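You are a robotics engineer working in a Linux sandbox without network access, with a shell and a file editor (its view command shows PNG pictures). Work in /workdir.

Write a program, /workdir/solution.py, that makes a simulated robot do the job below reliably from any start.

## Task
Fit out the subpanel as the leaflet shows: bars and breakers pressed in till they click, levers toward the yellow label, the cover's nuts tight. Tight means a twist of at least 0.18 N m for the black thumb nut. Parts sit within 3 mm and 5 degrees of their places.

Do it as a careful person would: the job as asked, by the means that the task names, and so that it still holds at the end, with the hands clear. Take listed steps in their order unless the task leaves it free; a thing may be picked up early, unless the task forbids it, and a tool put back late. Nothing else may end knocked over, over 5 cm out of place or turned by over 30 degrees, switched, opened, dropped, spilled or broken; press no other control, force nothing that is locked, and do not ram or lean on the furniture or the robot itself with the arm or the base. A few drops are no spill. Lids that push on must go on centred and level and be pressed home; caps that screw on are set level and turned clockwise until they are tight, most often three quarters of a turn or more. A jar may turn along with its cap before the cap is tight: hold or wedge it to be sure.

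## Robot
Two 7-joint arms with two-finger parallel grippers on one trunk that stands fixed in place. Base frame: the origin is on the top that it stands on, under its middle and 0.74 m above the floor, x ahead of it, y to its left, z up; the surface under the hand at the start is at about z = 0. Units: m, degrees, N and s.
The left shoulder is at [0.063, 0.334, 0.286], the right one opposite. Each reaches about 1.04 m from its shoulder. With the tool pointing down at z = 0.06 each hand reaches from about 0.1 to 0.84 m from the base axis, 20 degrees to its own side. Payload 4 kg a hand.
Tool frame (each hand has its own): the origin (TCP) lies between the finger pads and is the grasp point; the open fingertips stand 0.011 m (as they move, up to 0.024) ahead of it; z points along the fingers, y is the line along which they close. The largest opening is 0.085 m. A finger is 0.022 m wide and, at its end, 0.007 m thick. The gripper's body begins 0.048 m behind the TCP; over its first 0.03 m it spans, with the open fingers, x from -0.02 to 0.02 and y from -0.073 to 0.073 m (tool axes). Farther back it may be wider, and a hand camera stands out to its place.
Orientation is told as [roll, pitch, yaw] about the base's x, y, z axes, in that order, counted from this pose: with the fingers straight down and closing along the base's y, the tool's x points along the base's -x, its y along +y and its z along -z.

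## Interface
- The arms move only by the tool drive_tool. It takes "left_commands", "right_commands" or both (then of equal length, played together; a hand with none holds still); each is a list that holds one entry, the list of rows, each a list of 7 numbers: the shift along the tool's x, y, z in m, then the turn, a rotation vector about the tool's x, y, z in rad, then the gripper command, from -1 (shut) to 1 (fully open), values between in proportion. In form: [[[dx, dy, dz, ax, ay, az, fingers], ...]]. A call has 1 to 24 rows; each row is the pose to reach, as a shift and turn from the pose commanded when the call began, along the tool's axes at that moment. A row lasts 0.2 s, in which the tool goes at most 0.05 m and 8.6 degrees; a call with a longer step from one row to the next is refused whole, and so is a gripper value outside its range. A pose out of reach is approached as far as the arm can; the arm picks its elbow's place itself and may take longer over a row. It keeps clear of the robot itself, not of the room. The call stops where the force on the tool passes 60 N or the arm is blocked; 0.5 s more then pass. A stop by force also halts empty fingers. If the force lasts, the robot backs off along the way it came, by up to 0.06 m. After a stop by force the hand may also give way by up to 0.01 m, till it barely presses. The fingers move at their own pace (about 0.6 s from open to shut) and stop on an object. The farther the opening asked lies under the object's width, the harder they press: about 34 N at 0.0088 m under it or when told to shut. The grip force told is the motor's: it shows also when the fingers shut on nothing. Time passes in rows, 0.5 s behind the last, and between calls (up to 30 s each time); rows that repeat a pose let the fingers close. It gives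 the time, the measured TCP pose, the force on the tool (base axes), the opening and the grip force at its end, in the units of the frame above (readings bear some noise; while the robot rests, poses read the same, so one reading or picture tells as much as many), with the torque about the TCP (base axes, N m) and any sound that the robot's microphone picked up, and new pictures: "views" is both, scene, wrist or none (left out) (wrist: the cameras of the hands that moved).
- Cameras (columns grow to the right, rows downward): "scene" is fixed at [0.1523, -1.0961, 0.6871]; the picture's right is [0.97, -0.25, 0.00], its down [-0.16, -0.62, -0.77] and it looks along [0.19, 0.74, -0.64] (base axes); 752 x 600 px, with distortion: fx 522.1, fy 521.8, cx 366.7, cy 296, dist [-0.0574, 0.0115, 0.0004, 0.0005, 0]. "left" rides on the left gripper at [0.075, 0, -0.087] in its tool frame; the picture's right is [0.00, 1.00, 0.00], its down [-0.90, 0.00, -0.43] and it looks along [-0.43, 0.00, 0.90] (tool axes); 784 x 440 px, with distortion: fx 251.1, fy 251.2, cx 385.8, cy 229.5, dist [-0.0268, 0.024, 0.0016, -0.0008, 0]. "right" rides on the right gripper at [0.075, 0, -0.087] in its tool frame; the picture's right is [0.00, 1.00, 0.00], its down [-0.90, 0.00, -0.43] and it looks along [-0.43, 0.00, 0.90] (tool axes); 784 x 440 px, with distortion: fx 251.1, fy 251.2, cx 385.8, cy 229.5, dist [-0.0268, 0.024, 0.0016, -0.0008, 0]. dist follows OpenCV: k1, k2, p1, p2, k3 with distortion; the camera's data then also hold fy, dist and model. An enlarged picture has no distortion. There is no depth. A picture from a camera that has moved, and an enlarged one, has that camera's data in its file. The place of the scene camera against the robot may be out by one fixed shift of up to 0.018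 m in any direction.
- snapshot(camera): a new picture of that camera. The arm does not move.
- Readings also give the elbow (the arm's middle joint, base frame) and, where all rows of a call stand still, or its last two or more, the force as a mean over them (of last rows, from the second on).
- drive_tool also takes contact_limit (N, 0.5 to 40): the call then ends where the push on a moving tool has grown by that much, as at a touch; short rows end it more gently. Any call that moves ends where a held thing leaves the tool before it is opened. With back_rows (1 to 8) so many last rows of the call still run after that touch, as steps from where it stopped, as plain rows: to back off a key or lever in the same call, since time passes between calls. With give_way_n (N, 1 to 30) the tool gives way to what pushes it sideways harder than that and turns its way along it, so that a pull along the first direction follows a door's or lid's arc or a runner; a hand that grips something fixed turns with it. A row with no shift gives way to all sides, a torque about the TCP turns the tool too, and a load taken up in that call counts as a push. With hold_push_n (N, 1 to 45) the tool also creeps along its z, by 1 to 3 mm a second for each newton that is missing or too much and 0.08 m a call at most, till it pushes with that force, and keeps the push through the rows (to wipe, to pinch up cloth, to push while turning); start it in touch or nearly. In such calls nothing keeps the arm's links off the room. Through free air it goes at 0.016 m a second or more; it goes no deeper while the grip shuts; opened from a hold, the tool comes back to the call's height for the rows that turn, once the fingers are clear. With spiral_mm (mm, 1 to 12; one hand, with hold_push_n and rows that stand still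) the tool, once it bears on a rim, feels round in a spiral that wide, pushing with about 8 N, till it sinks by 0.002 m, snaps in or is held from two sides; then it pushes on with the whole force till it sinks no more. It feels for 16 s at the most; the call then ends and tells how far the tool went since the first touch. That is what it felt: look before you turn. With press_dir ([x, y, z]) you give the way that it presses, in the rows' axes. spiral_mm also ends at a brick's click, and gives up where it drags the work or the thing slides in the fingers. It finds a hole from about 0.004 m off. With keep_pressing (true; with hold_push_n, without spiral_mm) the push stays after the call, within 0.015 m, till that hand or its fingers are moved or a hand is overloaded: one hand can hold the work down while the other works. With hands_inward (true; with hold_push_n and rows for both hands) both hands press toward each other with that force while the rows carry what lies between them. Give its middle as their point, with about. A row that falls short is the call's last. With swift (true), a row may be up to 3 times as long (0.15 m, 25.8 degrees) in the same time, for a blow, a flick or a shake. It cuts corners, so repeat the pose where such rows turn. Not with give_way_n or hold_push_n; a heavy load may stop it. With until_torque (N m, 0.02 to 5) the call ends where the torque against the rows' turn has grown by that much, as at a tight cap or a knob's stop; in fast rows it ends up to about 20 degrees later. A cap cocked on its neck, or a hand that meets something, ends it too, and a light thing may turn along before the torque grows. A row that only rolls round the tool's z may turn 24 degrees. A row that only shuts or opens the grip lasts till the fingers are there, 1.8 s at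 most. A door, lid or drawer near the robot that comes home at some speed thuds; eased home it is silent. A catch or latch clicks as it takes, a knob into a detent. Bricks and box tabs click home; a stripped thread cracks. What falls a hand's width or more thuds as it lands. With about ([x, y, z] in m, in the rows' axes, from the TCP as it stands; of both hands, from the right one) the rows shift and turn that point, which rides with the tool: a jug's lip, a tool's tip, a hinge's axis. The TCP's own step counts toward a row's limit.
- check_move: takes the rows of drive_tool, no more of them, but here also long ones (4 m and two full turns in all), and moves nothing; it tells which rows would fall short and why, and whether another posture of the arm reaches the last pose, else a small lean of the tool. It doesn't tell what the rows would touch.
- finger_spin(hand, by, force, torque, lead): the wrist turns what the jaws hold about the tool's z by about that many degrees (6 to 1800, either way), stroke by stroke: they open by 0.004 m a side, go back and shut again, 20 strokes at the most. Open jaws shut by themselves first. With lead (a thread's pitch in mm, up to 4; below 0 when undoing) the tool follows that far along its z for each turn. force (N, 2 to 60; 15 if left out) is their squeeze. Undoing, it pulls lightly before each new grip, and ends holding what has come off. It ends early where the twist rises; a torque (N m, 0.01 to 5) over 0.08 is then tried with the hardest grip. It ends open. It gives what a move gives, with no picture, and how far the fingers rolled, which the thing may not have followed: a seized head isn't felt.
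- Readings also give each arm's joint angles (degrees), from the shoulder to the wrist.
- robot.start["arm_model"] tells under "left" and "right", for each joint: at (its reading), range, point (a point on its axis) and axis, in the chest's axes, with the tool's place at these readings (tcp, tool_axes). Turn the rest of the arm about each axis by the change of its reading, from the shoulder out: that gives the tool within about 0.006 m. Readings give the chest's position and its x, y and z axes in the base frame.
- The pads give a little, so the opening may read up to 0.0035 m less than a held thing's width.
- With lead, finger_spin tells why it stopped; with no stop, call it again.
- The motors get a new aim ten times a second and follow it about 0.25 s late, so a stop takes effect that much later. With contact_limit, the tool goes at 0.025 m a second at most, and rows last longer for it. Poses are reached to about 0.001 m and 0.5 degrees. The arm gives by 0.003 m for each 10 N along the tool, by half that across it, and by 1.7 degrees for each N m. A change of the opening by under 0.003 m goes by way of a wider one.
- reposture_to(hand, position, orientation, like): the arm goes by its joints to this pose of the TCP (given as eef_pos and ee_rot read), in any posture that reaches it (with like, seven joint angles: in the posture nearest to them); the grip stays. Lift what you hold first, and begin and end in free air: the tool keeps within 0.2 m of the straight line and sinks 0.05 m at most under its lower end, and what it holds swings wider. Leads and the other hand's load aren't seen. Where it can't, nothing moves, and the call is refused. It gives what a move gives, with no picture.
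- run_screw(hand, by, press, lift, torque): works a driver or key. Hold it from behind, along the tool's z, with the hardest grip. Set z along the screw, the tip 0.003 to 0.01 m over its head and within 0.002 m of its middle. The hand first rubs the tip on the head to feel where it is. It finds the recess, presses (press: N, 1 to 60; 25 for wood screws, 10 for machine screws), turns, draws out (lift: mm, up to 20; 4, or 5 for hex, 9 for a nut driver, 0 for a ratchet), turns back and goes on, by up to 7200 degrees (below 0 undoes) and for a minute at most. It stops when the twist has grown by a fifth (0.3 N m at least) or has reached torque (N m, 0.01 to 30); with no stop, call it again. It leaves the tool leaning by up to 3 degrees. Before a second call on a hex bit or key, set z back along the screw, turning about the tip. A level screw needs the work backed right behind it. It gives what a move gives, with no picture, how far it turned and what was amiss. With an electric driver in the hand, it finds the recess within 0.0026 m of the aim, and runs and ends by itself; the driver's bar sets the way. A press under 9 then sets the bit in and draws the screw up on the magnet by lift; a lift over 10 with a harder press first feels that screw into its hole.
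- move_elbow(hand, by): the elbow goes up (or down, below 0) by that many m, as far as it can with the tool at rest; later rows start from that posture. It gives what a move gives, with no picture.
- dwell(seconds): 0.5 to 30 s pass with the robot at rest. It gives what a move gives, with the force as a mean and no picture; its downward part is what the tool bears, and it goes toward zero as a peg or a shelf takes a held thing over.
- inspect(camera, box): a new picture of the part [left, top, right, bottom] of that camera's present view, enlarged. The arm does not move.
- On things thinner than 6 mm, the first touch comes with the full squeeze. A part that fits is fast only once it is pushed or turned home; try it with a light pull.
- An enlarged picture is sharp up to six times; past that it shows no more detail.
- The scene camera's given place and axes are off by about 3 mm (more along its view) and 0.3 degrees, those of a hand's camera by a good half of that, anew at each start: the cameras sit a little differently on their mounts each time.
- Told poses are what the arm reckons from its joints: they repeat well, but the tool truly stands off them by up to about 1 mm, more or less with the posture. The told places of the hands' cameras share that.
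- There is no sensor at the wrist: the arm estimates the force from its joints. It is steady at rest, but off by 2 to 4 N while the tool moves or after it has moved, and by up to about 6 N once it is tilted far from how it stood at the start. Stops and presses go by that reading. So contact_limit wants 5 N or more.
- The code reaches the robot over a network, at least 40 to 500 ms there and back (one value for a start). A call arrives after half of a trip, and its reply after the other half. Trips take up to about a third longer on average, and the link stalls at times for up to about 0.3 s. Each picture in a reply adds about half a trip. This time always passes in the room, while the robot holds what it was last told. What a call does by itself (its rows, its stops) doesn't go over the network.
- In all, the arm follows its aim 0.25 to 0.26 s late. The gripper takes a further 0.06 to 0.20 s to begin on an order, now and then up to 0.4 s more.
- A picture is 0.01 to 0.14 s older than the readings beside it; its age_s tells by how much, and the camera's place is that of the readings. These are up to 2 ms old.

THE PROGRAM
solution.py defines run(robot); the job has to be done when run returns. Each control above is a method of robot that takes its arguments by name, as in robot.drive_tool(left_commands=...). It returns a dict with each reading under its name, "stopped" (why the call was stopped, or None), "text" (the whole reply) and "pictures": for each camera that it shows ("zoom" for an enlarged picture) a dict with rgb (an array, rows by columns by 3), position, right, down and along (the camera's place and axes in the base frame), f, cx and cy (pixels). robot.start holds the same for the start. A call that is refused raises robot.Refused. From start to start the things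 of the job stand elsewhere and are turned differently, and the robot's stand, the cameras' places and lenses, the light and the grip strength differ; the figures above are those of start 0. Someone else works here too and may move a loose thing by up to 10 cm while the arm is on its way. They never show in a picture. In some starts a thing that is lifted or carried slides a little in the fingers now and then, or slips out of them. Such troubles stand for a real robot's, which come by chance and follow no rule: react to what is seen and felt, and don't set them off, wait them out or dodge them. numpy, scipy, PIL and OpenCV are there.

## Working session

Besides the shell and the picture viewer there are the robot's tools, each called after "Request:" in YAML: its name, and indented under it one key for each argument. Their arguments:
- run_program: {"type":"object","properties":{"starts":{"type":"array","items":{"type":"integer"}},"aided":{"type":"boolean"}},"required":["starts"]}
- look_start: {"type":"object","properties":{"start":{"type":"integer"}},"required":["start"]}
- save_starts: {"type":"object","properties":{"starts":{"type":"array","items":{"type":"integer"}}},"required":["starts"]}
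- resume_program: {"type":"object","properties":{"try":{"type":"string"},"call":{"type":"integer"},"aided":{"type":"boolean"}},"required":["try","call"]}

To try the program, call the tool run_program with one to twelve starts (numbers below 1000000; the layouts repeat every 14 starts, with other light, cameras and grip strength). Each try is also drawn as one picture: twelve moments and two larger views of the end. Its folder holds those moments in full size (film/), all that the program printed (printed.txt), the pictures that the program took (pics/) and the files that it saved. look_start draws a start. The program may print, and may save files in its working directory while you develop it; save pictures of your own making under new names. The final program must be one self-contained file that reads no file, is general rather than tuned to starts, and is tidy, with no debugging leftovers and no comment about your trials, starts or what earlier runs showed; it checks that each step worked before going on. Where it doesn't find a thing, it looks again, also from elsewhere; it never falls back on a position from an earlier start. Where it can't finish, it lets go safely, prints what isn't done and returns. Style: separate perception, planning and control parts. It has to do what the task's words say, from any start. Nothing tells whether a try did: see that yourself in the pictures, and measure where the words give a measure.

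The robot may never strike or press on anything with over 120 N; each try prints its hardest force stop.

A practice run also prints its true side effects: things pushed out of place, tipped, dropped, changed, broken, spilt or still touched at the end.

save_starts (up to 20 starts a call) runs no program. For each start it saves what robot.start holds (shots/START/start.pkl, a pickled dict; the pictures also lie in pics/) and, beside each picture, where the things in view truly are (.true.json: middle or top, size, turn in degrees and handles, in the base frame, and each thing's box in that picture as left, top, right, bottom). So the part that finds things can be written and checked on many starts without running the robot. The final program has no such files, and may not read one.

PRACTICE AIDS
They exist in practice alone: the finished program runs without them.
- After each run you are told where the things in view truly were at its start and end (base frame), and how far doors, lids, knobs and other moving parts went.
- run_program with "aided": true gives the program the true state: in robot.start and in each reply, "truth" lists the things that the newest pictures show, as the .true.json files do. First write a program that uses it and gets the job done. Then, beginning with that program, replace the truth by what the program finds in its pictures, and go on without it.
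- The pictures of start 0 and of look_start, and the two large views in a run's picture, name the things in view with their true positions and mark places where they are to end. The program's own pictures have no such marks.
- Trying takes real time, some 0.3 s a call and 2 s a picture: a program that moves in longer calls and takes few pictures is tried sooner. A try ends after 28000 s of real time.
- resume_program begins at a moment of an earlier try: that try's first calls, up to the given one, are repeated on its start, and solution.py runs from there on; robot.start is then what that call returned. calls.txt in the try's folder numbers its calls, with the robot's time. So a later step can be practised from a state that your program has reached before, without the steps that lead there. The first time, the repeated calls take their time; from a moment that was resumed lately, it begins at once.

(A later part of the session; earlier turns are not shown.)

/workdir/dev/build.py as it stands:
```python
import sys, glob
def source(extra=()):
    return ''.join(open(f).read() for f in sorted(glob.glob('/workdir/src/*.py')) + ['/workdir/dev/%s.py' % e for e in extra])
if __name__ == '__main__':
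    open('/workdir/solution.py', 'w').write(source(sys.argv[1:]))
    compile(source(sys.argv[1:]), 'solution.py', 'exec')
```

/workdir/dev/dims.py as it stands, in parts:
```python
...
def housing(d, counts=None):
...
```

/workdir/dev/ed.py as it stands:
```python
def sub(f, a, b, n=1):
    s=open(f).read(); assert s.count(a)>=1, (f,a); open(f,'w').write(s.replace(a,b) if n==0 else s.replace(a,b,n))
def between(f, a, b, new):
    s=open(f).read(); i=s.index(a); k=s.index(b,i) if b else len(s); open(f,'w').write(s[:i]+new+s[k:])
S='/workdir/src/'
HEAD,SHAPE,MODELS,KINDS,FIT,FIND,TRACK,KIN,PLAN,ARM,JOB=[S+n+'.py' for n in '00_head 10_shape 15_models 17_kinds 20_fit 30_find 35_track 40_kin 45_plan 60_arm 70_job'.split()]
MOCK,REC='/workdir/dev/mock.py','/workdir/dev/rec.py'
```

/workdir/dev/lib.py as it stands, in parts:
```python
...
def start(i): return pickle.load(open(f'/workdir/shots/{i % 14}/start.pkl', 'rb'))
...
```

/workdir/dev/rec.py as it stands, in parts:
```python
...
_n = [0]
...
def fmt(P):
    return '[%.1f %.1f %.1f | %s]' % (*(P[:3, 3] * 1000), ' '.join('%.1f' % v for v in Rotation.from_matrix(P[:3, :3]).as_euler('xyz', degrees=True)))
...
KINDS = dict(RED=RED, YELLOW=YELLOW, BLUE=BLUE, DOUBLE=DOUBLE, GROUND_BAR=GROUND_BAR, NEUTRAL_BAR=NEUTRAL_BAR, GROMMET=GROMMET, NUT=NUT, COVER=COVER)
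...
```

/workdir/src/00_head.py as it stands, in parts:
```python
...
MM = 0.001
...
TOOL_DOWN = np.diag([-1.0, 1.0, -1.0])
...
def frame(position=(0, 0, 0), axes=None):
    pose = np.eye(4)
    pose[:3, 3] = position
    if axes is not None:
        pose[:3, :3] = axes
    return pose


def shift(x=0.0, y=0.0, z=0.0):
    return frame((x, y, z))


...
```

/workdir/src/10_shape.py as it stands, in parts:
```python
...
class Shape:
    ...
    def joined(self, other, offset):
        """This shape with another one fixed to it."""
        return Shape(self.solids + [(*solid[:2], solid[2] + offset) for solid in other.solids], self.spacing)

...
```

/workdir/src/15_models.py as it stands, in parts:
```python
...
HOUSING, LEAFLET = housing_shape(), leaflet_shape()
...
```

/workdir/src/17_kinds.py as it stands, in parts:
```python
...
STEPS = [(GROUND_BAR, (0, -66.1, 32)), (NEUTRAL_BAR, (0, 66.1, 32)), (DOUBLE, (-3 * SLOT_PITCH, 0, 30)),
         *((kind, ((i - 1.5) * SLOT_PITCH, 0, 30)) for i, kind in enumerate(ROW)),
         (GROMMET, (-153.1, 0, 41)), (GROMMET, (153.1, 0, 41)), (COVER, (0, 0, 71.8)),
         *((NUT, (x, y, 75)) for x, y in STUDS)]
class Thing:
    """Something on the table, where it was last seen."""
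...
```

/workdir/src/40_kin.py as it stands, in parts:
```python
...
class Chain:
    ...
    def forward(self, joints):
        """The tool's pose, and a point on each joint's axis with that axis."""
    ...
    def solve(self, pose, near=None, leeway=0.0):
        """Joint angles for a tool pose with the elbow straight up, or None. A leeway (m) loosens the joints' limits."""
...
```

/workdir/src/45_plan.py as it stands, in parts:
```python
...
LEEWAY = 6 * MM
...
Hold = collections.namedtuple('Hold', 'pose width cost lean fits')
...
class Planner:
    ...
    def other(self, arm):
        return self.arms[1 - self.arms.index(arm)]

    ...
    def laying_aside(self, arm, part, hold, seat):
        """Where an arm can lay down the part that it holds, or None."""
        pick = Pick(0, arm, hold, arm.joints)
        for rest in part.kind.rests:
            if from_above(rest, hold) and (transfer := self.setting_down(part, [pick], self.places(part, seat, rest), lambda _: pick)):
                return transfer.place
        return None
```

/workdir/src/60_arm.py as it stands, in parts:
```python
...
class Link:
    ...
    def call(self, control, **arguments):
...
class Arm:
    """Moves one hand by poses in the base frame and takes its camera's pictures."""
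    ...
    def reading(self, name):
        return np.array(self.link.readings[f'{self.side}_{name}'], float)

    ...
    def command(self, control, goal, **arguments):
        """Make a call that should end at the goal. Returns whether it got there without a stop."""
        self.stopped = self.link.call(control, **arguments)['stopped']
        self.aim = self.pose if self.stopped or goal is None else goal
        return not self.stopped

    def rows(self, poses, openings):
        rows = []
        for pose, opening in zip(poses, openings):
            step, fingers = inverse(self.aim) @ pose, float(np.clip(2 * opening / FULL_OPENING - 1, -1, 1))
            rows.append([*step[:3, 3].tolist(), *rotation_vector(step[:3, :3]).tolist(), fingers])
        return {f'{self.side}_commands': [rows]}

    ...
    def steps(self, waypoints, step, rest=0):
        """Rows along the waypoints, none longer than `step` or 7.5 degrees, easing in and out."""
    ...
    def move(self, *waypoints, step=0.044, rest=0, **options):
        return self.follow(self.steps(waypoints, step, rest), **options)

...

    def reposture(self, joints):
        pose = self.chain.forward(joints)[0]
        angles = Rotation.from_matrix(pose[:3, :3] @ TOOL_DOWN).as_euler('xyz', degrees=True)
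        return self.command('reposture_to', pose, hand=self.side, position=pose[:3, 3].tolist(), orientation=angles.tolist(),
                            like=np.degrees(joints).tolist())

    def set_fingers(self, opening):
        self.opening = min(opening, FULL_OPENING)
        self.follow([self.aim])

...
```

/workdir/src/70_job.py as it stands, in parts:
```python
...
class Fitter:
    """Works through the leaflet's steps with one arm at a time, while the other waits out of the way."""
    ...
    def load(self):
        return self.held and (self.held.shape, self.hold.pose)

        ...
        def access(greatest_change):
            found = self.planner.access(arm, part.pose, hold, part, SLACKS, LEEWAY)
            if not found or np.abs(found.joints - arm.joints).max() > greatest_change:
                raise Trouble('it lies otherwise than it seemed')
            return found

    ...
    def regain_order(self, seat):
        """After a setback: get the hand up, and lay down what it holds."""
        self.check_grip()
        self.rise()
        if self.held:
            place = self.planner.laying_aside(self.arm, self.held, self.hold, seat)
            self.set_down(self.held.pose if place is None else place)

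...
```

```bash
cd /workdir; cat dev/xn.py; cat dev/x11.py | head -50; ls runs/024_start58/state* | tail -12; ls runs/024_start62/state* | tail -6
```

```text
_step0 = Fitter.do_step
def _step(self):
    if len(STEPS) - len(self.steps) >= 3: raise Trouble('enough for now')
    _step0(self)
Fitter.do_step = _step
Fitter.ATTEMPTS = 6

def jl(arm): return '%s %s F%s T%s w%.1f g%.0f el %s' % (fmt(arm.pose), np.degrees(arm.joints).round(), arm.reading('force'), arm.reading('ft_torque'), arm.width/MM, arm.reading('finger_force'), arm.reading('elbow').round(2))
def tighten(self, seat):
    housing = self.table.housing
    self.rise()
    s = self.planner.strokes(seat); arm = s.arm
    log('strokes', s.arm.side, s.hold.lean, s.first, s.arc, s.cost)
    self.take_over(arm); self.go(arm, s.joints)
    seen = self.seen_in_seat(NUT, seat); height = seen[2, 3]
    def at(deg): return housing.pose @ seat @ standing(0, 0, height, s.first - deg) @ inverse(s.hold.pose)
    arm.set_fingers(0.038)
    arm.settle(raised(at(0), 0.038))
    arm.move(at(0), step=5*MM, rest=1, contact_limit=8); arm.settle(at(0)); log(jl(arm))
    step = 7.5 if s.hold.lean else 22.5
    angles = np.linspace(0, s.arc, 1 + math.ceil(s.arc / step))
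    r = arm.link.robot.check_move(**arm.rows([at(a) for a in angles])); print({k: v for k, v in r.items() if not k.startswith(('left', 'right', 'chest'))})
    for k in range(40):
        arm.opening = 0.020
        ok = arm.follow([at(a) for a in angles], until_torque=0.3); log(k, 'fwd', jl(arm))
        if not ok:
            print(arm.link.readings['text'][:300])
            arm.follow([arm.aim]*3); t1 = arm.reading('ft_torque'); log('held', jl(arm))
            arm.set_fingers(0.034); log('open', jl(arm), 'dT', t1 - arm.reading('ft_torque'))
            now = (s.first - yaw_of(inverse(housing.pose @ seat) @ arm.pose @ s.hold.pose) + 30) % 360 - 30
            arm.move(*[at(a) for a in angles[::-1] if a <= now or a == 0])
            if abs((t1 - arm.reading('ft_torque'))[2]) > 0.15 and k > 12 * 180 / s.arc * 0.7: break
            continue
        height = max(0, height - s.arc / 360 * MM)
        arm.opening = 0.034
        arm.follow([at(a) for a in angles[::-1]])
    log('MARK')
    arm.set_fingers(0.020); log('shut', jl(arm))
    for a in range(4, 44, 4):
        arm.follow([at(a)]*3); log(a, jl(arm))
    arm.set_fingers(0.034); log('open', jl(arm))
    self.seen_in_seat(NUT, seat)
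Fitter.tighten = tighten
def run(robot):
    f = Fitter(robot)
    f.survey()
    f.steps = [STEPS[11], STEPS[13]]
    f.do_step(); f.do_step()
runs/024_start58/state0414.pkl
runs/024_start58/state0474.pkl
runs/024_start58/state0492.pkl
runs/024_start58/state0496.pkl
runs/024_start58/state0575.pkl
runs/024_start58/state0643.pkl
runs/024_start58/state0644.pkl
runs/024_start58/state0645.pkl
runs/024_start58/state0646.pkl
runs/024_start58/state0647.pkl
runs/024_start58/state0648.pkl
runs/024_start58/state0649.pkl
runs/024_start62/state0615.pkl
runs/024_start62/state0708.pkl
runs/024_start62/state0811.pkl
runs/024_start62/state0914.pkl
runs/024_start62/state0916.pkl
runs/024_start62/state0917.pkl
```

```bash
cd /workdir/dev; cat > resume.py <<'E'
# usage: python3 resume.py STATEFILE  -> writes dev/xs.py, which defines restore(robot) -> Fitter
import sys, base64, pickle, zlib
d = pickle.load(open(sys.argv[1], 'rb'))
d['room'] = d['room'].astype('float32')
blob = base64.b64encode(zlib.compress(pickle.dumps(d))).decode()
open('/workdir/dev/xs.py', 'w').write('''

import base64, zlib, pickle
_S = pickle.loads(zlib.decompress(base64.b64decode(%r)))
def restore(robot):
    class R:
        Refused = robot.Refused
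        def __getattr__(self, n): return getattr(robot, n)
    r = R(); r.start = dict(_S['start']); r.start['pictures'] = {s: dict(f=251.1, cx=385.8, cy=229.5, rgb=np.zeros((440, 784, 3), np.uint8)) for s in ('left', 'right')}
    f = Fitter(r); t = f.table
    f.link.readings.update({k: v for k, v in robot.start.items() if k not in ('arm_model', 'pictures')})
    f.link.call('dwell', seconds=0.5)
    for a, (fix, cal) in zip(f.arms, _S['fix']):
        a.aim, a.camera_fix[:], a.calibrated = a.pose, fix, cal
        a.opening = a.width
    t.housing = Thing(HOUSING, _S['housing']); t.leaflet = Thing(LEAFLET, _S['leaflet']); t.span = _S['span']; t.room = _S['room'].astype(float)
    t.parts = [Thing(KINDS[k].shape, p, KINDS[k]) for k, p in _S['parts']]
    for kind, o in STEPS[:_S['done']]: t.housing.shape = t.housing.shape.joined(kind.shape, np.array(o) * MM)
    f.steps = list(STEPS[_S['done']:]); f.label_known = _S['label']; f.placed = _S['placed']
    f.arm = f.arms[_S['arm'] == 'right']
    if _S['hold']: f.hold = Hold(*_S['hold']); f.taken = f.hold.pose
    if _S['held']: f.held = Thing(KINDS[_S['held'][0]].shape, _S['held'][1], KINDS[_S['held'][0]]); f.arm.opening = 0
    _n[0] = _S['n']
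    return f
''' % blob)
E
cat > x13.py <<'E'

def run(robot):
    f = restore(robot); arm = f.arm
    print(arm.side, fmt(arm.pose), np.degrees(arm.joints).round(1), arm.reading('elbow'), 'other', fmt(f.planner.other(arm).pose))
    seat = frame(np.array(f.steps[0][1]) * MM)
    place = f.planner.laying_aside(arm, f.held, f.hold, seat)
    print('place', place is not None and fmt(place))
    acc = f.planner.access(arm, place, f.hold, f.held, leeway=LEEWAY)
    route = f.planner.route(arm, acc.joints, f.load)
    for p in route: print('route', np.degrees(p).round(1), fmt(arm.chain.forward(p)[0]))
    def attempt(name, j):
        try:
            arm.reposture(j); print(name, 'ok', fmt(arm.pose)); return True
        except Trouble as t: print(name, t); return False
    attempt('same', arm.joints)
    if not attempt('goal', route[0]):
        r = robot.check_move(**arm.rows([arm.chain.forward(route[0])[0]], [0])); print(r['text'][:600])
        for k in range(4):
            arm.move(shift(z=0.02) @ arm.aim); print(fmt(arm.pose))
            if attempt('goal higher start', route[0]): break
        else:
            for k in range(1, 5):
                j = arm.chain.solve(shift(z=0.02 * k) @ arm.chain.forward(route[0])[0], route[0])
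                if attempt('higher goal %d' % k, j): break
E
python3 resume.py ../runs/024_start58/state0643.pkl; cd ..; python3 dev/build.py rec xs x13
```

```text
(no output)
```

Request:
resume_program:
  try: "024_start58"
  call: 642

```text
start 58: the program ran to its end; ended at 1398 s after 16 calls; force stops 0; side effects: sp nut1 is still touched; picture: runs/026_start58/film.png
truly, at the start (base frame, m): subpanel housing middle [0.347, 0.179, 0.044], turned -170.0 degrees; cable grommet middle [0.16, 0.658, 0.015], turned -124.0 degrees; cable grommet middle [0.341, 0.514, 0.019], turned 43.0 degrees; subpanel cover middle [0.387, -0.262, 0.015], turned 6.0 degrees; green double breaker middle [0.152, 0.417, 0.033], turned 169.0 degrees; red breaker middle [0.342, 0.424, 0.037], turned -177.0 degrees; yellow breaker middle [0.475, 0.464, 0.037], turned -90.0 degrees; blue breaker middle [0.176, 0.541, 0.033], turned 47.0 degrees; red breaker middle [0.246, 0.683, 0.033], turned -5.0 degrees; blue breaker middle [0.475, 0.412, 0.037], turned -90.0 degrees; yellow breaker middle [0.456, 0.56, 0.037], turned -121.0 degrees; white neutral bar middle [0.443, -0.014, 0.012], turned 159.0 degrees; green ground bar middle [0.297, 0.49, 0.016], turned -90.0 degrees; black thumb nut middle [0.39, 0.413, 0.015], turned 160.0 degrees; black thumb nut middle [0.395, 0.334, 0.013], turned -16.0 degrees; brown cover tray middle [0.387, -0.262, 0.007], turned -84.0 degrees
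truly, at the end (base frame, m): subpanel housing middle [0.347, 0.179, 0.044], turned -170.0 degrees; cable grommet middle [0.197, 0.152, 0.056], turned 10.0 degrees; cable grommet middle [0.498, 0.207, 0.056], turned 10.0 degrees; subpanel cover middle [0.348, 0.18, 0.083], turned 10.0 degrees; green double breaker middle [0.422, 0.193, 0.063], turned -169.0 degrees; red breaker middle [0.385, 0.186, 0.063], turned -170.0 degrees; yellow breaker middle [0.36, 0.182, 0.063], turned -170.0 degrees; blue breaker middle [0.285, 0.168, 0.063], turned -169.0 degrees; red breaker middle [0.31, 0.173, 0.063], turned -170.0 degrees; blue breaker middle [0.335, 0.177, 0.063], turned -169.0 degrees; yellow breaker middle [0.26, 0.163, 0.063], turned -170.0 degrees; green ground bar middle [0.335, 0.244, 0.044], turned -170.0 degrees; black thumb nut middle [0.466, 0.276, 0.085], turned 105.0 degrees; black thumb nut middle [0.518, 0.019, 0.223], turned -6.0 degrees; subpanel leaflet middle [0.674, 0.197, 0.133], turned -86.0 degrees; red t-shirt middle [0.67, -0.231, 0.034], its own corners (two of the hem, then the upper outer ends) [[0.648, -0.261, 0.001], [0.659, -0.203, 0.001], [0.638, -0.137, 0.001], [0.714, -0.282, 0.001]], the middle of its top edge [0.674, -0.196, 0.06], 17% lying open
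right [510.8 6.7 161.2 | -179.9 -36.2 59.3] [ -11.5   43.9  -59.1  110.9 -111.   -19.5  149.7] [ 0.341  -0.3959  0.5931] other [170.1 670.1 300.1 | 179.8 0.2 119.8]
place [518.0 19.5 0.0 | 0.0 0.0 -90.0]
route [39.  46.7  0.  56.5 11.6 86.5 49.3] [534.7 -23.9 204.0 | 180.0 15.0 90.0]
route [43.5 51.5  0.  54.2 10.9 84.9 44.6] [518.0 25.2 164.0 | 180.0 15.0 90.0]
same ok [510.7 6.7 161.0 | -179.8 -36.2 59.3]
goal reposture_to was refused: it found no way there; nothing moved
right hand would fall short: row 1 (row 1: joint 6, 7 at its end (1 is at the shoulder); short by 0.022 m and 23.0 degrees; another posture of the arm reaches the last pose)
[510.9 6.1 181.3 | -179.9 -36.2 59.3]
goal higher start reposture_to was refused: it found no way there; nothing moved
[510.7 6.0 201.6 | -179.8 -36.2 59.3]
goal higher start reposture_to was refused: it found no way there; nothing moved
[511.3 6.3 221.7 | -179.9 -36.2 59.3]
goal higher start reposture_to was refused: it found no way there; nothing moved
[510.5 6.2 241.4 | -179.9 -36.1 59.3]
goal higher start reposture_to was refused: it found no way there; nothing moved
higher goal 1 reposture_to was refused: it found no way there; nothing moved
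higher goal 2 reposture_to was refused: it found no way there; nothing moved
higher goal 3 reposture_to was refused: it found no way there; nothing moved
higher goal 4 reposture_to was refused: it found no way there; nothing moved
```

```bash
cd /workdir/dev; python3 - <<'E'
from ed import *
between(ARM, "    def reposture(self, joints):", "    def set_fingers", '''    def reposture(self, joints, halvings=3):
        """Go by the joints to a posture, in shorter stretches if the way is refused as a whole."""
        pose = self.chain.forward(joints)[0]
        angles = Rotation.from_matrix(pose[:3, :3] @ TOOL_DOWN).as_euler('xyz', degrees=True)
        try:
            return self.command('reposture_to', pose, hand=self.side, position=pose[:3, 3].tolist(), orientation=angles.tolist(),
                                like=np.degrees(joints).tolist())
        except Trouble:
            if not halvings:
                raise
        return all(self.reposture(goal, halvings - 1) for goal in ((self.joints + joints) / 2, joints))

''')
E
cat > x13.py <<'E'
_rp = Arm.reposture
def _r(self, joints, halvings=3):
    print('  try', halvings, np.degrees(joints).round(), fmt(self.chain.forward(joints)[0]))
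    r = _rp(self, joints, halvings); print('  now', np.degrees(self.joints).round(), fmt(self.pose)); return r
Arm.reposture = _r
def run(robot):
    f = restore(robot); arm = f.arm
    print(arm.side, fmt(arm.pose), np.degrees(arm.joints).round(1), arm.reading('elbow'), 'other', fmt(f.planner.other(arm).pose))
    seat = frame(np.array(f.steps[0][1]) * MM)
    f.regain_order(seat)
E
cd ..; python3 dev/build.py rec xs x13
```

```text
(no output)
```

Request:
resume_program:
  try: "024_start58"
  call: 642

```text
start 58: the program ran to its end; ended at 1420 s after 17 calls; force stops 0; side effects: none; picture: runs/027_start58/film.png
truly, at the start (base frame, m): subpanel housing middle [0.347, 0.179, 0.044], turned -170.0 degrees; cable grommet middle [0.16, 0.658, 0.015], turned -124.0 degrees; cable grommet middle [0.341, 0.514, 0.019], turned 43.0 degrees; subpanel cover middle [0.387, -0.262, 0.015], turned 6.0 degrees; green double breaker middle [0.152, 0.417, 0.033], turned 169.0 degrees; red breaker middle [0.342, 0.424, 0.037], turned -177.0 degrees; yellow breaker middle [0.475, 0.464, 0.037], turned -90.0 degrees; blue breaker middle [0.176, 0.541, 0.033], turned 47.0 degrees; red breaker middle [0.246, 0.683, 0.033], turned -5.0 degrees; blue breaker middle [0.475, 0.412, 0.037], turned -90.0 degrees; yellow breaker middle [0.456, 0.56, 0.037], turned -121.0 degrees; white neutral bar middle [0.443, -0.014, 0.012], turned 159.0 degrees; green ground bar middle [0.297, 0.49, 0.016], turned -90.0 degrees; black thumb nut middle [0.39, 0.413, 0.015], turned 160.0 degrees; black thumb nut middle [0.395, 0.334, 0.013], turned -16.0 degrees; brown cover tray middle [0.387, -0.262, 0.007], turned -84.0 degrees
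truly, at the end (base frame, m): subpanel housing middle [0.347, 0.179, 0.044], turned -170.0 degrees; cable grommet middle [0.197, 0.152, 0.056], turned 10.0 degrees; cable grommet middle [0.498, 0.207, 0.056], turned 10.0 degrees; subpanel cover middle [0.348, 0.18, 0.083], turned 10.0 degrees; green double breaker middle [0.422, 0.193, 0.063], turned -169.0 degrees; red breaker middle [0.385, 0.186, 0.063], turned -170.0 degrees; yellow breaker middle [0.36, 0.182, 0.063], turned -170.0 degrees; blue breaker middle [0.285, 0.168, 0.063], turned -169.0 degrees; red breaker middle [0.31, 0.173, 0.063], turned -170.0 degrees; blue breaker middle [0.335, 0.177, 0.063], turned -169.0 degrees; yellow breaker middle [0.26, 0.163, 0.063], turned -170.0 degrees; black thumb nut middle [0.466, 0.276, 0.085], turned 105.0 degrees; black thumb nut middle [0.518, 0.02, 0.011], turned 35.0 degrees; subpanel leaflet middle [0.674, 0.197, 0.133], turned -86.0 degrees; red t-shirt middle [0.67, -0.231, 0.034], its own corners (two of the hem, then the upper outer ends) [[0.648, -0.261, 0.001], [0.659, -0.203, 0.001], [0.638, -0.137, 0.001], [0.714, -0.282, 0.001]], the middle of its top edge [0.674, -0.196, 0.06], 17% lying open; brown cover tray middle [0.387, -0.262, 0.007], turned -84.0 degrees
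right [510.8 6.7 161.2 | -179.9 -36.2 59.3] [ -11.5   43.9  -59.1  110.9 -111.   -19.5  149.7] [ 0.341  -0.3959  0.5931] other [170.1 670.1 300.1 | 179.8 0.2 119.8]
  try 3 [39. 47.  0. 57. 12. 86. 49.] [534.7 -23.9 204.0 | 180.0 15.0 90.0]
  try 2 [ 14.  45. -30.  84. -50.  33.  99.] [520.5 193.7 240.0 | 177.0 -54.9 93.4]
  try 1 [  1.  45. -44.  97. -80.   7. 125.] [575.7 134.1 240.2 | 175.7 -57.3 72.6]
  try 0 [ -5.  44. -52. 104. -96.  -6. 137.] [563.8 74.0 204.7 | 177.7 -49.0 63.5]
  now [ -6.  45. -53. 104. -95.  -7. 137.] [563.4 74.4 204.3 | 177.9 -48.9 63.3]
  try 0 [  1.  45. -44.  97. -80.   7. 125.] [575.7 134.1 240.2 | 175.7 -57.3 72.6]
  now [  0.  45. -46.  97. -75.   6. 120.] [575.5 134.1 240.9 | 175.9 -57.2 72.3]
  now [  0.  45. -46.  97. -75.   6. 120.] [575.5 134.1 240.9 | 175.9 -57.2 72.3]
  try 1 [ 14.  45. -30.  84. -50.  33.  99.] [520.5 193.7 240.0 | 177.0 -54.9 93.4]
  now [ 14.  45. -30.  84. -50.  33.  99.] [520.6 193.5 239.9 | 177.0 -54.8 93.3]
  now [ 14.  45. -30.  84. -50.  33.  99.] [520.6 193.5 239.9 | 177.0 -54.8 93.3]
  try 2 [39. 47.  0. 57. 12. 86. 49.] [534.7 -23.9 204.0 | 180.0 15.0 90.0]
  now [39. 47. -0. 57. 12. 86. 49.] [534.8 -24.5 203.4 | -180.0 14.9 90.0]
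  now [39. 47. -0. 57. 12. 86. 49.] [534.8 -24.5 203.4 | -180.0 14.9 90.0]
  try 3 [43. 51.  0. 54. 11. 85. 45.] [518.0 25.2 164.0 | 180.0 15.0 90.0]
  now [43. 51. -1. 54. 11. 85. 44.] [518.6 25.1 164.0 | 179.9 14.8 90.0]
1405 c11    held p121 [1.1 -0.1 0.1 | 0.1 0.2 -0.0] 0.87 
1416 c15      drive_tool 6 stopped: stopped in row 10 (right hand): the force on the tool changed by as mu | heard: None | F [-1.6, -1.0, 0.9] z 32.9 w 27.3
```

```bash
cd /workdir; for s in 56 59; do echo == $s; grep -E "c[0-9]+ [0-3] [0-9]+ |shut|spin" runs/025_start$s/printed.txt | sed -E 's/\[[-0-9. ]+\|[-0-9. ]+\]//; s/F\[[^]]*\]//' | cut -c1-170 | head -64; done; grep -n -A8 "def nut_shape" src/15_models.py
```

```text
== 56
 300 c148 shut   T[0.5  0.04 0.12] w27.0 g38 [0.09 0.1  0.1  0.11]
 304 c153 0 15   T[0.2  0.09 0.13] w27.0 g38 [0.08 0.09 0.11] [([0.244, -0.2, 0.086], 95.0)]
 309 c158 0 30   T[0.32 0.35 0.02] w27.0 g38 [0.14 0.14 0.13] [([0.244, -0.2, 0.086], 80.0)]
 314 c163 0 45   T[-0.01  0.21  0.06] w27.0 g38 [0.1  0.13 0.12] [([0.244, -0.2, 0.086], 65.0)]
 319 c168 0 60   T[0.02 0.21 0.03] w27.0 g38 [0.04 0.23 0.02] [([0.244, -0.2, 0.086], 50.0)]
 324 c173 0 75   T[ 0.1   0.14 -0.13] w27.0 g38 [-0.1  -0.09 -0.06] [([0.244, -0.2, 0.086], 35.0)]
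 329 c178 0 90   T[ 0.   -0.09  0.26] w27.0 g38 [0.36 0.22 0.23] [([0.244, -0.2, 0.086], 20.0)]
 334 c183 0 105   T[-0.05  0.21  0.06] w27.0 g38 [0.08 0.02 0.  ] [([0.244, -0.2, 0.086], 5.0)]
 339 c188 0 120   T[0.07 0.33 0.17] w27.0 g37 [0.23 0.17 0.17] [([0.244, -0.2, 0.086], -11.0)]
 343 c193 0 135   T[-0.02  0.33  0.22] w27.0 g38 [0.23 0.19 0.25] [([0.244, -0.2, 0.086], -26.0)]
 348 c198 0 150   T[ 0.08 -0.13  0.15] w27.0 g37 [ 0.03  0.02 -0.05] [([0.244, -0.2, 0.086], -41.0)]
 353 c203 0 165   T[0.21 0.31 0.27] w27.0 g38 [0.2  0.21 0.18] [([0.244, -0.2, 0.086], -56.0)]
 358 c208 0 180   T[0.01 0.08 0.09] w27.0 g38 [0.11 0.03 0.12] [([0.244, -0.2, 0.086], -72.0)]
 379 c225 shut   T[0.53 0.5  0.02] w26.2 g38 [0.05 0.06 0.08 0.08]
 384 c230 1 15   T[ 0.13 -0.03  0.07] w26.2 g37 [0.04 0.04 0.03] [([0.244, -0.2, 0.086], -87.0)]
 389 c235 1 30   T[-0.04  0.27  0.16] w26.2 g38 [0.16 0.16 0.18] [([0.244, -0.2, 0.086], -102.0)]
 394 c240 1 45   T[-0.01  0.2  -0.01] w26.2 g38 [0.01 0.03 0.  ] [([0.244, -0.2, 0.086], -117.0)]
 398 c245 1 60   T[ 0.6  -0.2  -0.02] w26.2 g38 [0.01 0.   0.  ] [([0.244, -0.2, 0.086], -132.0)]
 403 c250 1 75   T[ 0.02 -0.17  0.05] w26.2 g38 [0.04 0.05 0.06] [([0.244, -0.2, 0.086], -147.0)]
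 408 c255 1 90   T[0.35 0.45 0.05] w26.2 g38 [0.06 0.06 0.06] [([0.244, -0.2, 0.086], -163.0)]
 413 c260 1 105   T[ 0.05 -0.18  0.05] w26.2 g38 [0.02 0.02 0.03] [([0.244, -0.2, 0.086], -178.0)]
 418 c265 1 120   T[-0.06  0.42  0.04] w26.2 g37 [0.1  0.08 0.11] [([0.244, -0.2, 0.086], 167.0)]
 423 c270 1 135   T[0.3  0.1  0.16] w26.2 g38 [0.07 0.04 0.05] [([0.244, -0.2, 0.086], 152.0)]
 428 c275 1 150   T[-0.15  0.12  0.13] w26.2 g38 [0.08 0.07 0.1 ] [([0.244, -0.2, 0.086], 137.0)]
 433 c280 1 165   T[0.18 0.34 0.11] w26.2 g37 [-0.01  0.02  0.02] [([0.244, -0.2, 0.086], 122.0)]
 437 c285 1 180   T[-0.01  0.15  0.16] w26.2 g38 [0.08 0.12 0.11] [([0.244, -0.2, 0.086], 106.0)]
 459 c302 shut   T[0.3  0.18 0.01] w26.2 g38 [0.05 0.03 0.02 0.01]
 464 c307 2 15   T[0.36 0.06 0.01] w26.2 g38 [-0.05 -0.05  0.14] [([0.244, -0.2, 0.085], 91.0)]
 468 c312 2 30   T[-0.16 -0.09  0.31] w26.2 g38 [0.18 0.21 0.17] [([0.244, -0.2, 0.085], 76.0)]
 473 c317 2 45   T[-0.41  0.    0.62] w26.2 g38 [0.25 0.35 0.05] [([0.244, -0.2, 0.085], 61.0)]
 478 c322 2 60   T[0.4  0.34 0.29] w27.0 g38 [0.19 0.5  0.21] [([0.244, -0.2, 0.085], 55.0)]
 483 c327 2 75   T[ 0.31  0.17 -0.03] w26.2 g38 [-0.09 -0.03  0.15] [([0.244, -0.2, 0.085], 55.0)]
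 488 c332 2 90   T[0.23 0.28 0.27] w25.8 g37 [0.22 0.59 0.15] [([0.244, -0.2, 0.085], 49.0)]
 493 c337 2 105   T[0.21 0.2  0.24] w27.0 g38 [0.31 0.31 0.13] [([0.244, -0.201, 0.085], 47.0)]
 498 c342 2 120   T[-0.21  0.22  0.07] w25.8 g38 [-0.15 -0.15  0.1 ] [([0.244, -0.201, 0.085], 47.0)]
 502 c347 2 135   T[0.12 0.5  0.48] w27.0 g38 [0.5  0.25 0.56] [([0.244, -0.201, 0.085], 46.0)]
 507 c352 2 150   T[0.09 0.07 0.28] w27.0 g38 [ 0.22 -0.15  0.2 ] [([0.244, -0.201, 0.085], 46.0)]
 512 c357 2 165   T[0.45 0.24 0.7 ] w25.8 g37 [0.42 0.17 0.39] [([0.244, -0.201, 0.085], 45.0)]
 517 c362 2 180   T[-0.1   0.12  0.38] w27.0 g38 [ 0.37  0.33 -0.04] [([0.244, -0.201, 0.085], 45.0)]
 539 c379 shut   T[ 0.23  0.26 -0.17] w27.0 g38 [ 0.21  0.17 -0.23 -0.08]
 544 c384 3 15   T[0.28 0.4  0.21] w25.8 g38 [-0.15  0.01  0.26] [([0.244, -0.201, 0.085], 45.0)]
 548 c389 3 30   T[ 0.11 -0.06  0.37] w27.0 g38 [-0.08  0.21  0.16] [([0.244, -0.201, 0.085], 45.0)]
 554 c394 3 45   T[0.33 0.48 0.16] w27.0 g38 [ 0.06 -0.26  0.06] [([0.244, -0.201, 0.085], 45.0)]
 559 c399 3 60   T[0.35 0.17 0.77] w25.8 g38 [0.35 0.3  0.45] [([0.244, -0.201, 0.085], 44.0)]
 564 c404 3 75   T[0.23 0.38 0.35] w27.0 g38 [-0.15  0.12 -0.14] [([0.243, -0.201, 0.085], 44.0)]
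 569 c409 3 90   T[-0.11  0.22 -0.04] w25.8 g38 [-0.04 -0.02  0.  ] [([0.243, -0.201, 0.085], 44.0)]
 574 c414 3 105   T[0.39 0.52 0.44] w27.0 g37 [0.4  0.15 0.2 ] [([0.243, -0.201, 0.085], 43.0)]
 579 c419 3 120   T[-0.09  0.45  0.22] w26.2 g38 [-0.02  0.1   0.  ] [([0.244, -0.201, 0.085], 43.0)]
 584 c424 3 135   T[0.22 0.3  0.72] w26.2 g38 [0.51 0.17 0.19] [([0.244, -0.201, 0.085], 42.0)]
 589 c429 3 150   T[0.35 0.38 0.54] w27.0 g38 [ 0.26 -0.09 -0.02] [([0.244, -0.201, 0.085], 42.0)]
 594 c434 3 165   T[-0.14  0.3   0.22] w25.5 g38 [0.43 0.34 0.14] [([0.244, -0.201, 0.085], 42.0)]
 599 c439 3 180   T[0.42 0.65 0.5 ] w27.0 g38 [0.39 0.29 0.63] [([0.244, -0.201, 0.085], 42.0)]
 623 c448      finger_spin  stopped: the twist at the wrist rose to the torque asked for | heard: None | F [1.3, -1.4, -0.4] z 110.6 w 39.9 1.0
 623 c449 spin 0.2 the twist at the wrist rose to the torque asked for 1.0 2   T[-0.02  0.14  0.2 ] w39.9 g0 [([0.244, -0.201, 0.085], 42.0)]
 638 c451      finger_spin  stopped: the twist at the wrist rose to the torque asked for | heard: None | F [1.4, -1.9, -2.4] z 110.4 w 38.8 1.0
 638 c452 spin 0.25 the twist at the wrist rose to the torque asked for 1.0 2   T[ 0.25  0.31 -0.04] w38.8 g0 [([0.243, -0.201, 0.085], 42.0)]
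 653 c454      finger_spin  stopped: the twist at the wrist rose to the torque asked for | heard: None | F [-0.6, -0.3, -0.1] z 110.2 w 38.8 1.0
 653 c455 spin 0.3 the twist at the wrist rose to the torque asked for 1.0 2   T[ 0.07 -0.04  0.26] w38.8 g0 [([0.243, -0.201, 0.085], 42.0)]
 668 c457      finger_spin  stopped: the twist at the wrist rose to the torque asked for | heard: None | F [2.4, -1.1, 0.3] z 109.9 w 38.8 1.0
 668 c458 spin 0.35 the twist at the wrist rose to the torque asked for 1.0 2   T[ 0.11  0.27 -0.01] w38.8 g0 [([0.243, -0.201, 0.085], 42.0)]
 683 c460      finger_spin  stopped: the twist at the wrist rose to the torque asked for | heard: None | F [1.2, -1.4, -0.9] z 109.9 w 38.8 2.0
 683 c461 spin 0.4 the twist at the wrist rose to the torque asked for 2.0 2   T[0.19 0.19 0.17] w38.8 g0 [([0.243, -0.201, 0.085], 42.0)]
 702 c464 spin 0.5 None 60.0 3   T[0.2  0.22 0.11] w39.5 g0 [([0.243, -0.201, 0.085], 41.0)]
== 59
 313 c138 shut   T[ 0.31 -0.11  0.08] w25.6 g24 [0.06 0.06 0.06 0.08]
 318 c143 0 15   T[ 0.43 -0.19  0.06] w25.6 g24 [0.06 0.08 0.09] [([0.275, 0.356, 0.086], 15.0)]
 323 c148 0 30   T[ 0.22 -0.23  0.06] w25.6 g24 [0.08 0.07 0.09] [([0.275, 0.356, 0.086], 0.0)]
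 328 c153 0 45   T[ 0.34 -0.16  0.16] w25.6 g24 [ 0.04 -0.03 -0.03] [([0.275, 0.356, 0.086], -15.0)]
 333 c158 0 60   T[0.44 0.01 0.15] w25.6 g24 [0.12 0.12 0.12] [([0.275, 0.356, 0.086], -30.0)]
 338 c163 0 75   T[ 0.24 -0.1   0.21] w25.6 g24 [0.2  0.17 0.2 ] [([0.275, 0.356, 0.086], -45.0)]
 343 c168 0 90   T[ 0.18 -0.12  0.28] w25.6 g23 [0.3  0.28 0.32] [([0.275, 0.356, 0.086], -60.0)]
 348 c173 0 105   T[ 0.25 -0.07  0.19] w25.6 g24 [0.09 0.18 0.16] [([0.275, 0.356, 0.086], -75.0)]
 353 c178 0 120   T[ 0.15 -0.19  0.04] w25.6 g24 [ 0.01 -0.01 -0.02] [([0.275, 0.356, 0.086], -90.0)]
 359 c183 0 135   T[ 0.25  0.04 -0.09] w25.6 g23 [-0.07 -0.09 -0.1 ] [([0.275, 0.356, 0.086], -105.0)]
 364 c188 0 150   T[0.12 0.2  0.11] w25.6 g24 [0.13 0.16 0.14] [([0.275, 0.356, 0.086], -120.0)]
 369 c193 0 165   T[ 0.03 -0.01  0.12] w25.6 g24 [0.09 0.08 0.04] [([0.275, 0.356, 0.086], -135.0)]
 374 c198 0 180   T[0.17 0.1  0.01] w25.6 g24 [-0.02  0.02  0.  ] [([0.274, 0.356, 0.086], -150.0)]
 396 c215 shut   T[0.41 0.14 0.09] w25.6 g24 [0.1  0.13 0.15 0.15]
 401 c220 1 15   T[0.44 0.12 0.12] w25.6 g23 [0.13 0.13 0.09] [([0.274, 0.356, 0.086], -165.0)]
 406 c225 1 30   T[ 0.13 -0.18  0.08] w25.6 g24 [0.17 0.17 0.14] [([0.274, 0.356, 0.086], 180.0)]
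 411 c230 1 45   T[0.06 0.09 0.15] w25.6 g24 [0.12 0.14 0.16] [([0.274, 0.356, 0.086], 165.0)]
 416 c235 1 60   T[ 0.24 -0.04  0.18] w25.6 g24 [0.18 0.16 0.15] [([0.274, 0.356, 0.086], 150.0)]
 421 c240 1 75   T[ 0.35 -0.17  0.11] w25.6 g24 [-0.03 -0.09 -0.1 ] [([0.274, 0.356, 0.086], 135.0)]
 426 c245 1 90   T[0.26 0.13 0.09] w25.6 g24 [0.08 0.05 0.04] [([0.274, 0.356, 0.086], 120.0)]
 431 c250 1 105   T[0.01 0.23 0.26] w25.6 g24 [0.16 0.19 0.17] [([0.274, 0.356, 0.086], 105.0)]
 436 c255 1 120   T[0.16 0.24 0.1 ] w25.6 g24 [-0.01 -0.03 -0.05] [([0.274, 0.356, 0.086], 90.0)]
 441 c260 1 135   T[0.15 0.08 0.09] w25.6 g24 [0.12 0.11 0.12] [([0.274, 0.356, 0.086], 75.0)]
 446 c265 1 150   T[0.36 0.08 0.03] w25.6 g24 [0.02 0.03 0.05] [([0.274, 0.356, 0.086], 60.0)]
 451 c270 1 165   T[ 0.27 -0.01  0.12] w25.6 g24 [0.07 0.08 0.09] [([0.274, 0.356, 0.086], 45.0)]
 457 c275 1 180   T[-0.02  0.01  0.15] w25.6 g24 [0.13 0.13 0.11] [([0.274, 0.356, 0.086], 30.0)]
 478 c292 shut   T[0.19 0.01 0.03] w25.6 g24 [0.   0.01 0.02 0.03]
 483 c297 2 15   T[0.28 0.21 0.21] w25.6 g24 [0.33 0.07 0.29] [([0.274, 0.356, 0.085], 15.0)]
 488 c302 2 30   T[ 0.39 -0.06  0.38] w25.6 g24 [0.24 0.15 0.36] [([0.274, 0.356, 0.085], 1.0)]
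 493 c307 2 45   T[0.57 0.16 0.2 ] w26.5 g24 [0.07 0.18 0.39] [([0.274, 0.356, 0.085], -7.0)]
 499 c312 2 60   T[0.17 0.06 0.15] w26.9 g24 [-0.02  0.11  0.07] [([0.274, 0.356, 0.085], -7.0)]
 504 c317 2 75   T[ 0.13 -0.01  0.27] w26.0 g24 [0.31 0.24 0.1 ] [([0.274, 0.356, 0.085], -7.0)]
 509 c322 2 90   T[ 0.27 -0.13  0.24] w26.9 g24 [0.1  0.2  0.18] [([0.274, 0.356, 0.085], -8.0)]
 514 c327 2 105   T[ 0.02  0.08 -0.01] w26.0 g24 [-0.3  -0.15  0.04] [([0.274, 0.356, 0.085], -7.0)]
 519 c332 2 120   T[ 0.51 -0.2   0.4 ] w26.9 g24 [0.21 0.2  0.2 ] [([0.274, 0.356, 0.085], -8.0)]
 524 c337 2 135   T[ 0.11 -0.04  0.3 ] w26.9 g24 [ 0.13 -0.01  0.02] [([0.274, 0.356, 0.085], -8.0)]
 529 c342 2 150   T[0.36 0.14 0.18] w26.0 g24 [-0.03  0.27  0.04] [([0.274, 0.356, 0.085], -8.0)]
 534 c347 2 165   T[0.4  0.12 0.28] w26.9 g24 [0.05 0.19 0.19] [([0.274, 0.356, 0.085], -9.0)]
 540 c352 2 180   T[ 0.31 -0.16 -0.03] w26.0 g24 [ 0.11 -0.09 -0.23] [([0.274, 0.356, 0.085], -9.0)]
 562 c369 shut   T[0.09 0.11 0.08] w26.0 g24 [-0.02 -0.22 -0.28  0.18]
 567 c374 3 15   T[ 0.13 -0.23  0.3 ] w26.9 g24 [0.32 0.2  0.33] [([0.274, 0.356, 0.085], -9.0)]
 572 c379 3 30   T[-0.05  0.01  0.12] w26.5 g24 [-0.03 -0.07 -0.1 ] [([0.274, 0.356, 0.085], -8.0)]
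 577 c384 3 45   T[ 0.09 -0.16  0.38] w26.5 g24 [0.2  0.28 0.09] [([0.274, 0.356, 0.085], -9.0)]
 582 c389 3 60   T[0.21 0.12 0.12] w26.9 g24 [-0.01  0.17 -0.14] [([0.274, 0.356, 0.085], -9.0)]
 587 c394 3 75   T[-0.02  0.15  0.09] w25.6 g24 [ 0.14  0.21 -0.01] [([0.274, 0.356, 0.085], -9.0)]
 592 c399 3 90   T[ 0.28 -0.03  0.43] w26.9 g24 [0.13 0.28 0.22] [([0.274, 0.356, 0.085], -9.0)]
 597 c404 3 105   T[ 0.27 -0.24  0.05] w26.5 g24 [ 0.06 -0.15 -0.12] [([0.274, 0.356, 0.085], -9.0)]
 602 c409 3 120   T[0.19 0.24 0.26] w26.5 g23 [0.28 0.09 0.11] [([0.274, 0.356, 0.085], -10.0)]
 607 c414 3 135   T[0.31 0.32 0.05] w26.9 g24 [ 0.08  0.   -0.04] [([0.274, 0.356, 0.085], -10.0)]
 612 c419 3 150   T[0.39 0.06 0.27] w26.0 g24 [0.36 0.28 0.37] [([0.274, 0.356, 0.085], -10.0)]
 617 c424 3 165   T[ 0.01 -0.05  0.21] w26.9 g24 [ 0.14  0.01 -0.12] [([0.274, 0.356, 0.085], -10.0)]
 622 c429 3 180   T[0.36 0.01 0.05] w26.0 g24 [-0.24 -0.15 -0.24] [([0.274, 0.356, 0.085], -10.0)]
 648 c438      finger_spin  stopped: the twist at the wrist rose to the torque asked for | heard: None | F [-1.1, -0.4, 1.5] z 109.6 w 41.2 21.0
 648 c439 spin 0.2 the twist at the wrist rose to the torque asked for 21.0 2   T[-0.02 -0.15  0.09] w41.2 g0 [([0.274, 0.356, 0.085], -10.0)]
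 664 c441      finger_spin  stopped: the twist at the wrist rose to the torque asked for | heard: None | F [0.4, -1.0, 0.2] z 109.9 w 41.2 21.0
 664 c442 spin 0.25 the twist at the wrist rose to the torque asked for 21.0 2   T[0.06 0.08 0.07] w41.2 g0 [([0.275, 0.356, 0.085], -11.0)]
 680 c444      finger_spin  stopped: the twist at the wrist rose to the torque asked for | heard: None | F [-0.8, -0.6, 0.3] z 109.6 w 41.2 21.0
 680 c445 spin 0.3 the twist at the wrist rose to the torque asked for 21.0 2   T[ 0.28 -0.09  0.  ] w41.2 g0 [([0.274, 0.356, 0.085], -11.0)]
 696 c447      finger_spin  stopped: the twist at the wrist rose to the torque asked for | heard: None | F [-0.1, -1.3, 1.0] z 109.9 w 41.2 22.0
 696 c448 spin 0.35 the twist at the wrist rose to the torque asked for 22.0 2   T[0.21 0.01 0.18] w41.2 g0 [([0.274, 0.356, 0.085], -11.0)]
 707 c451 spin 0.4 None 60.0 1   T[ 0.28 -0.14  0.08] w41.2 g0 [([0.274, 0.356, 0.085], -12.0)]
 718 c454 spin 0.5 None 60.0 1   T[0.23 0.05 0.03] w41.2 g0 [([0.274, 0.356, 0.085], -12.0)]
62:def nut_shape():
63-    return Shape([drum('black', 0, 0, 26.1, (7.5, 21)), drum('brass', 0, 0, 12, (0, 7.5))], 1.5)
64-
65-
66-def leaflet_shape():
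67-    """The card, with its origin in the middle of the lower edge and y up its slope."""
68-    return Shape([box('white', 420, (0, 328), (-2, 0))], 12)
69-
70-
```

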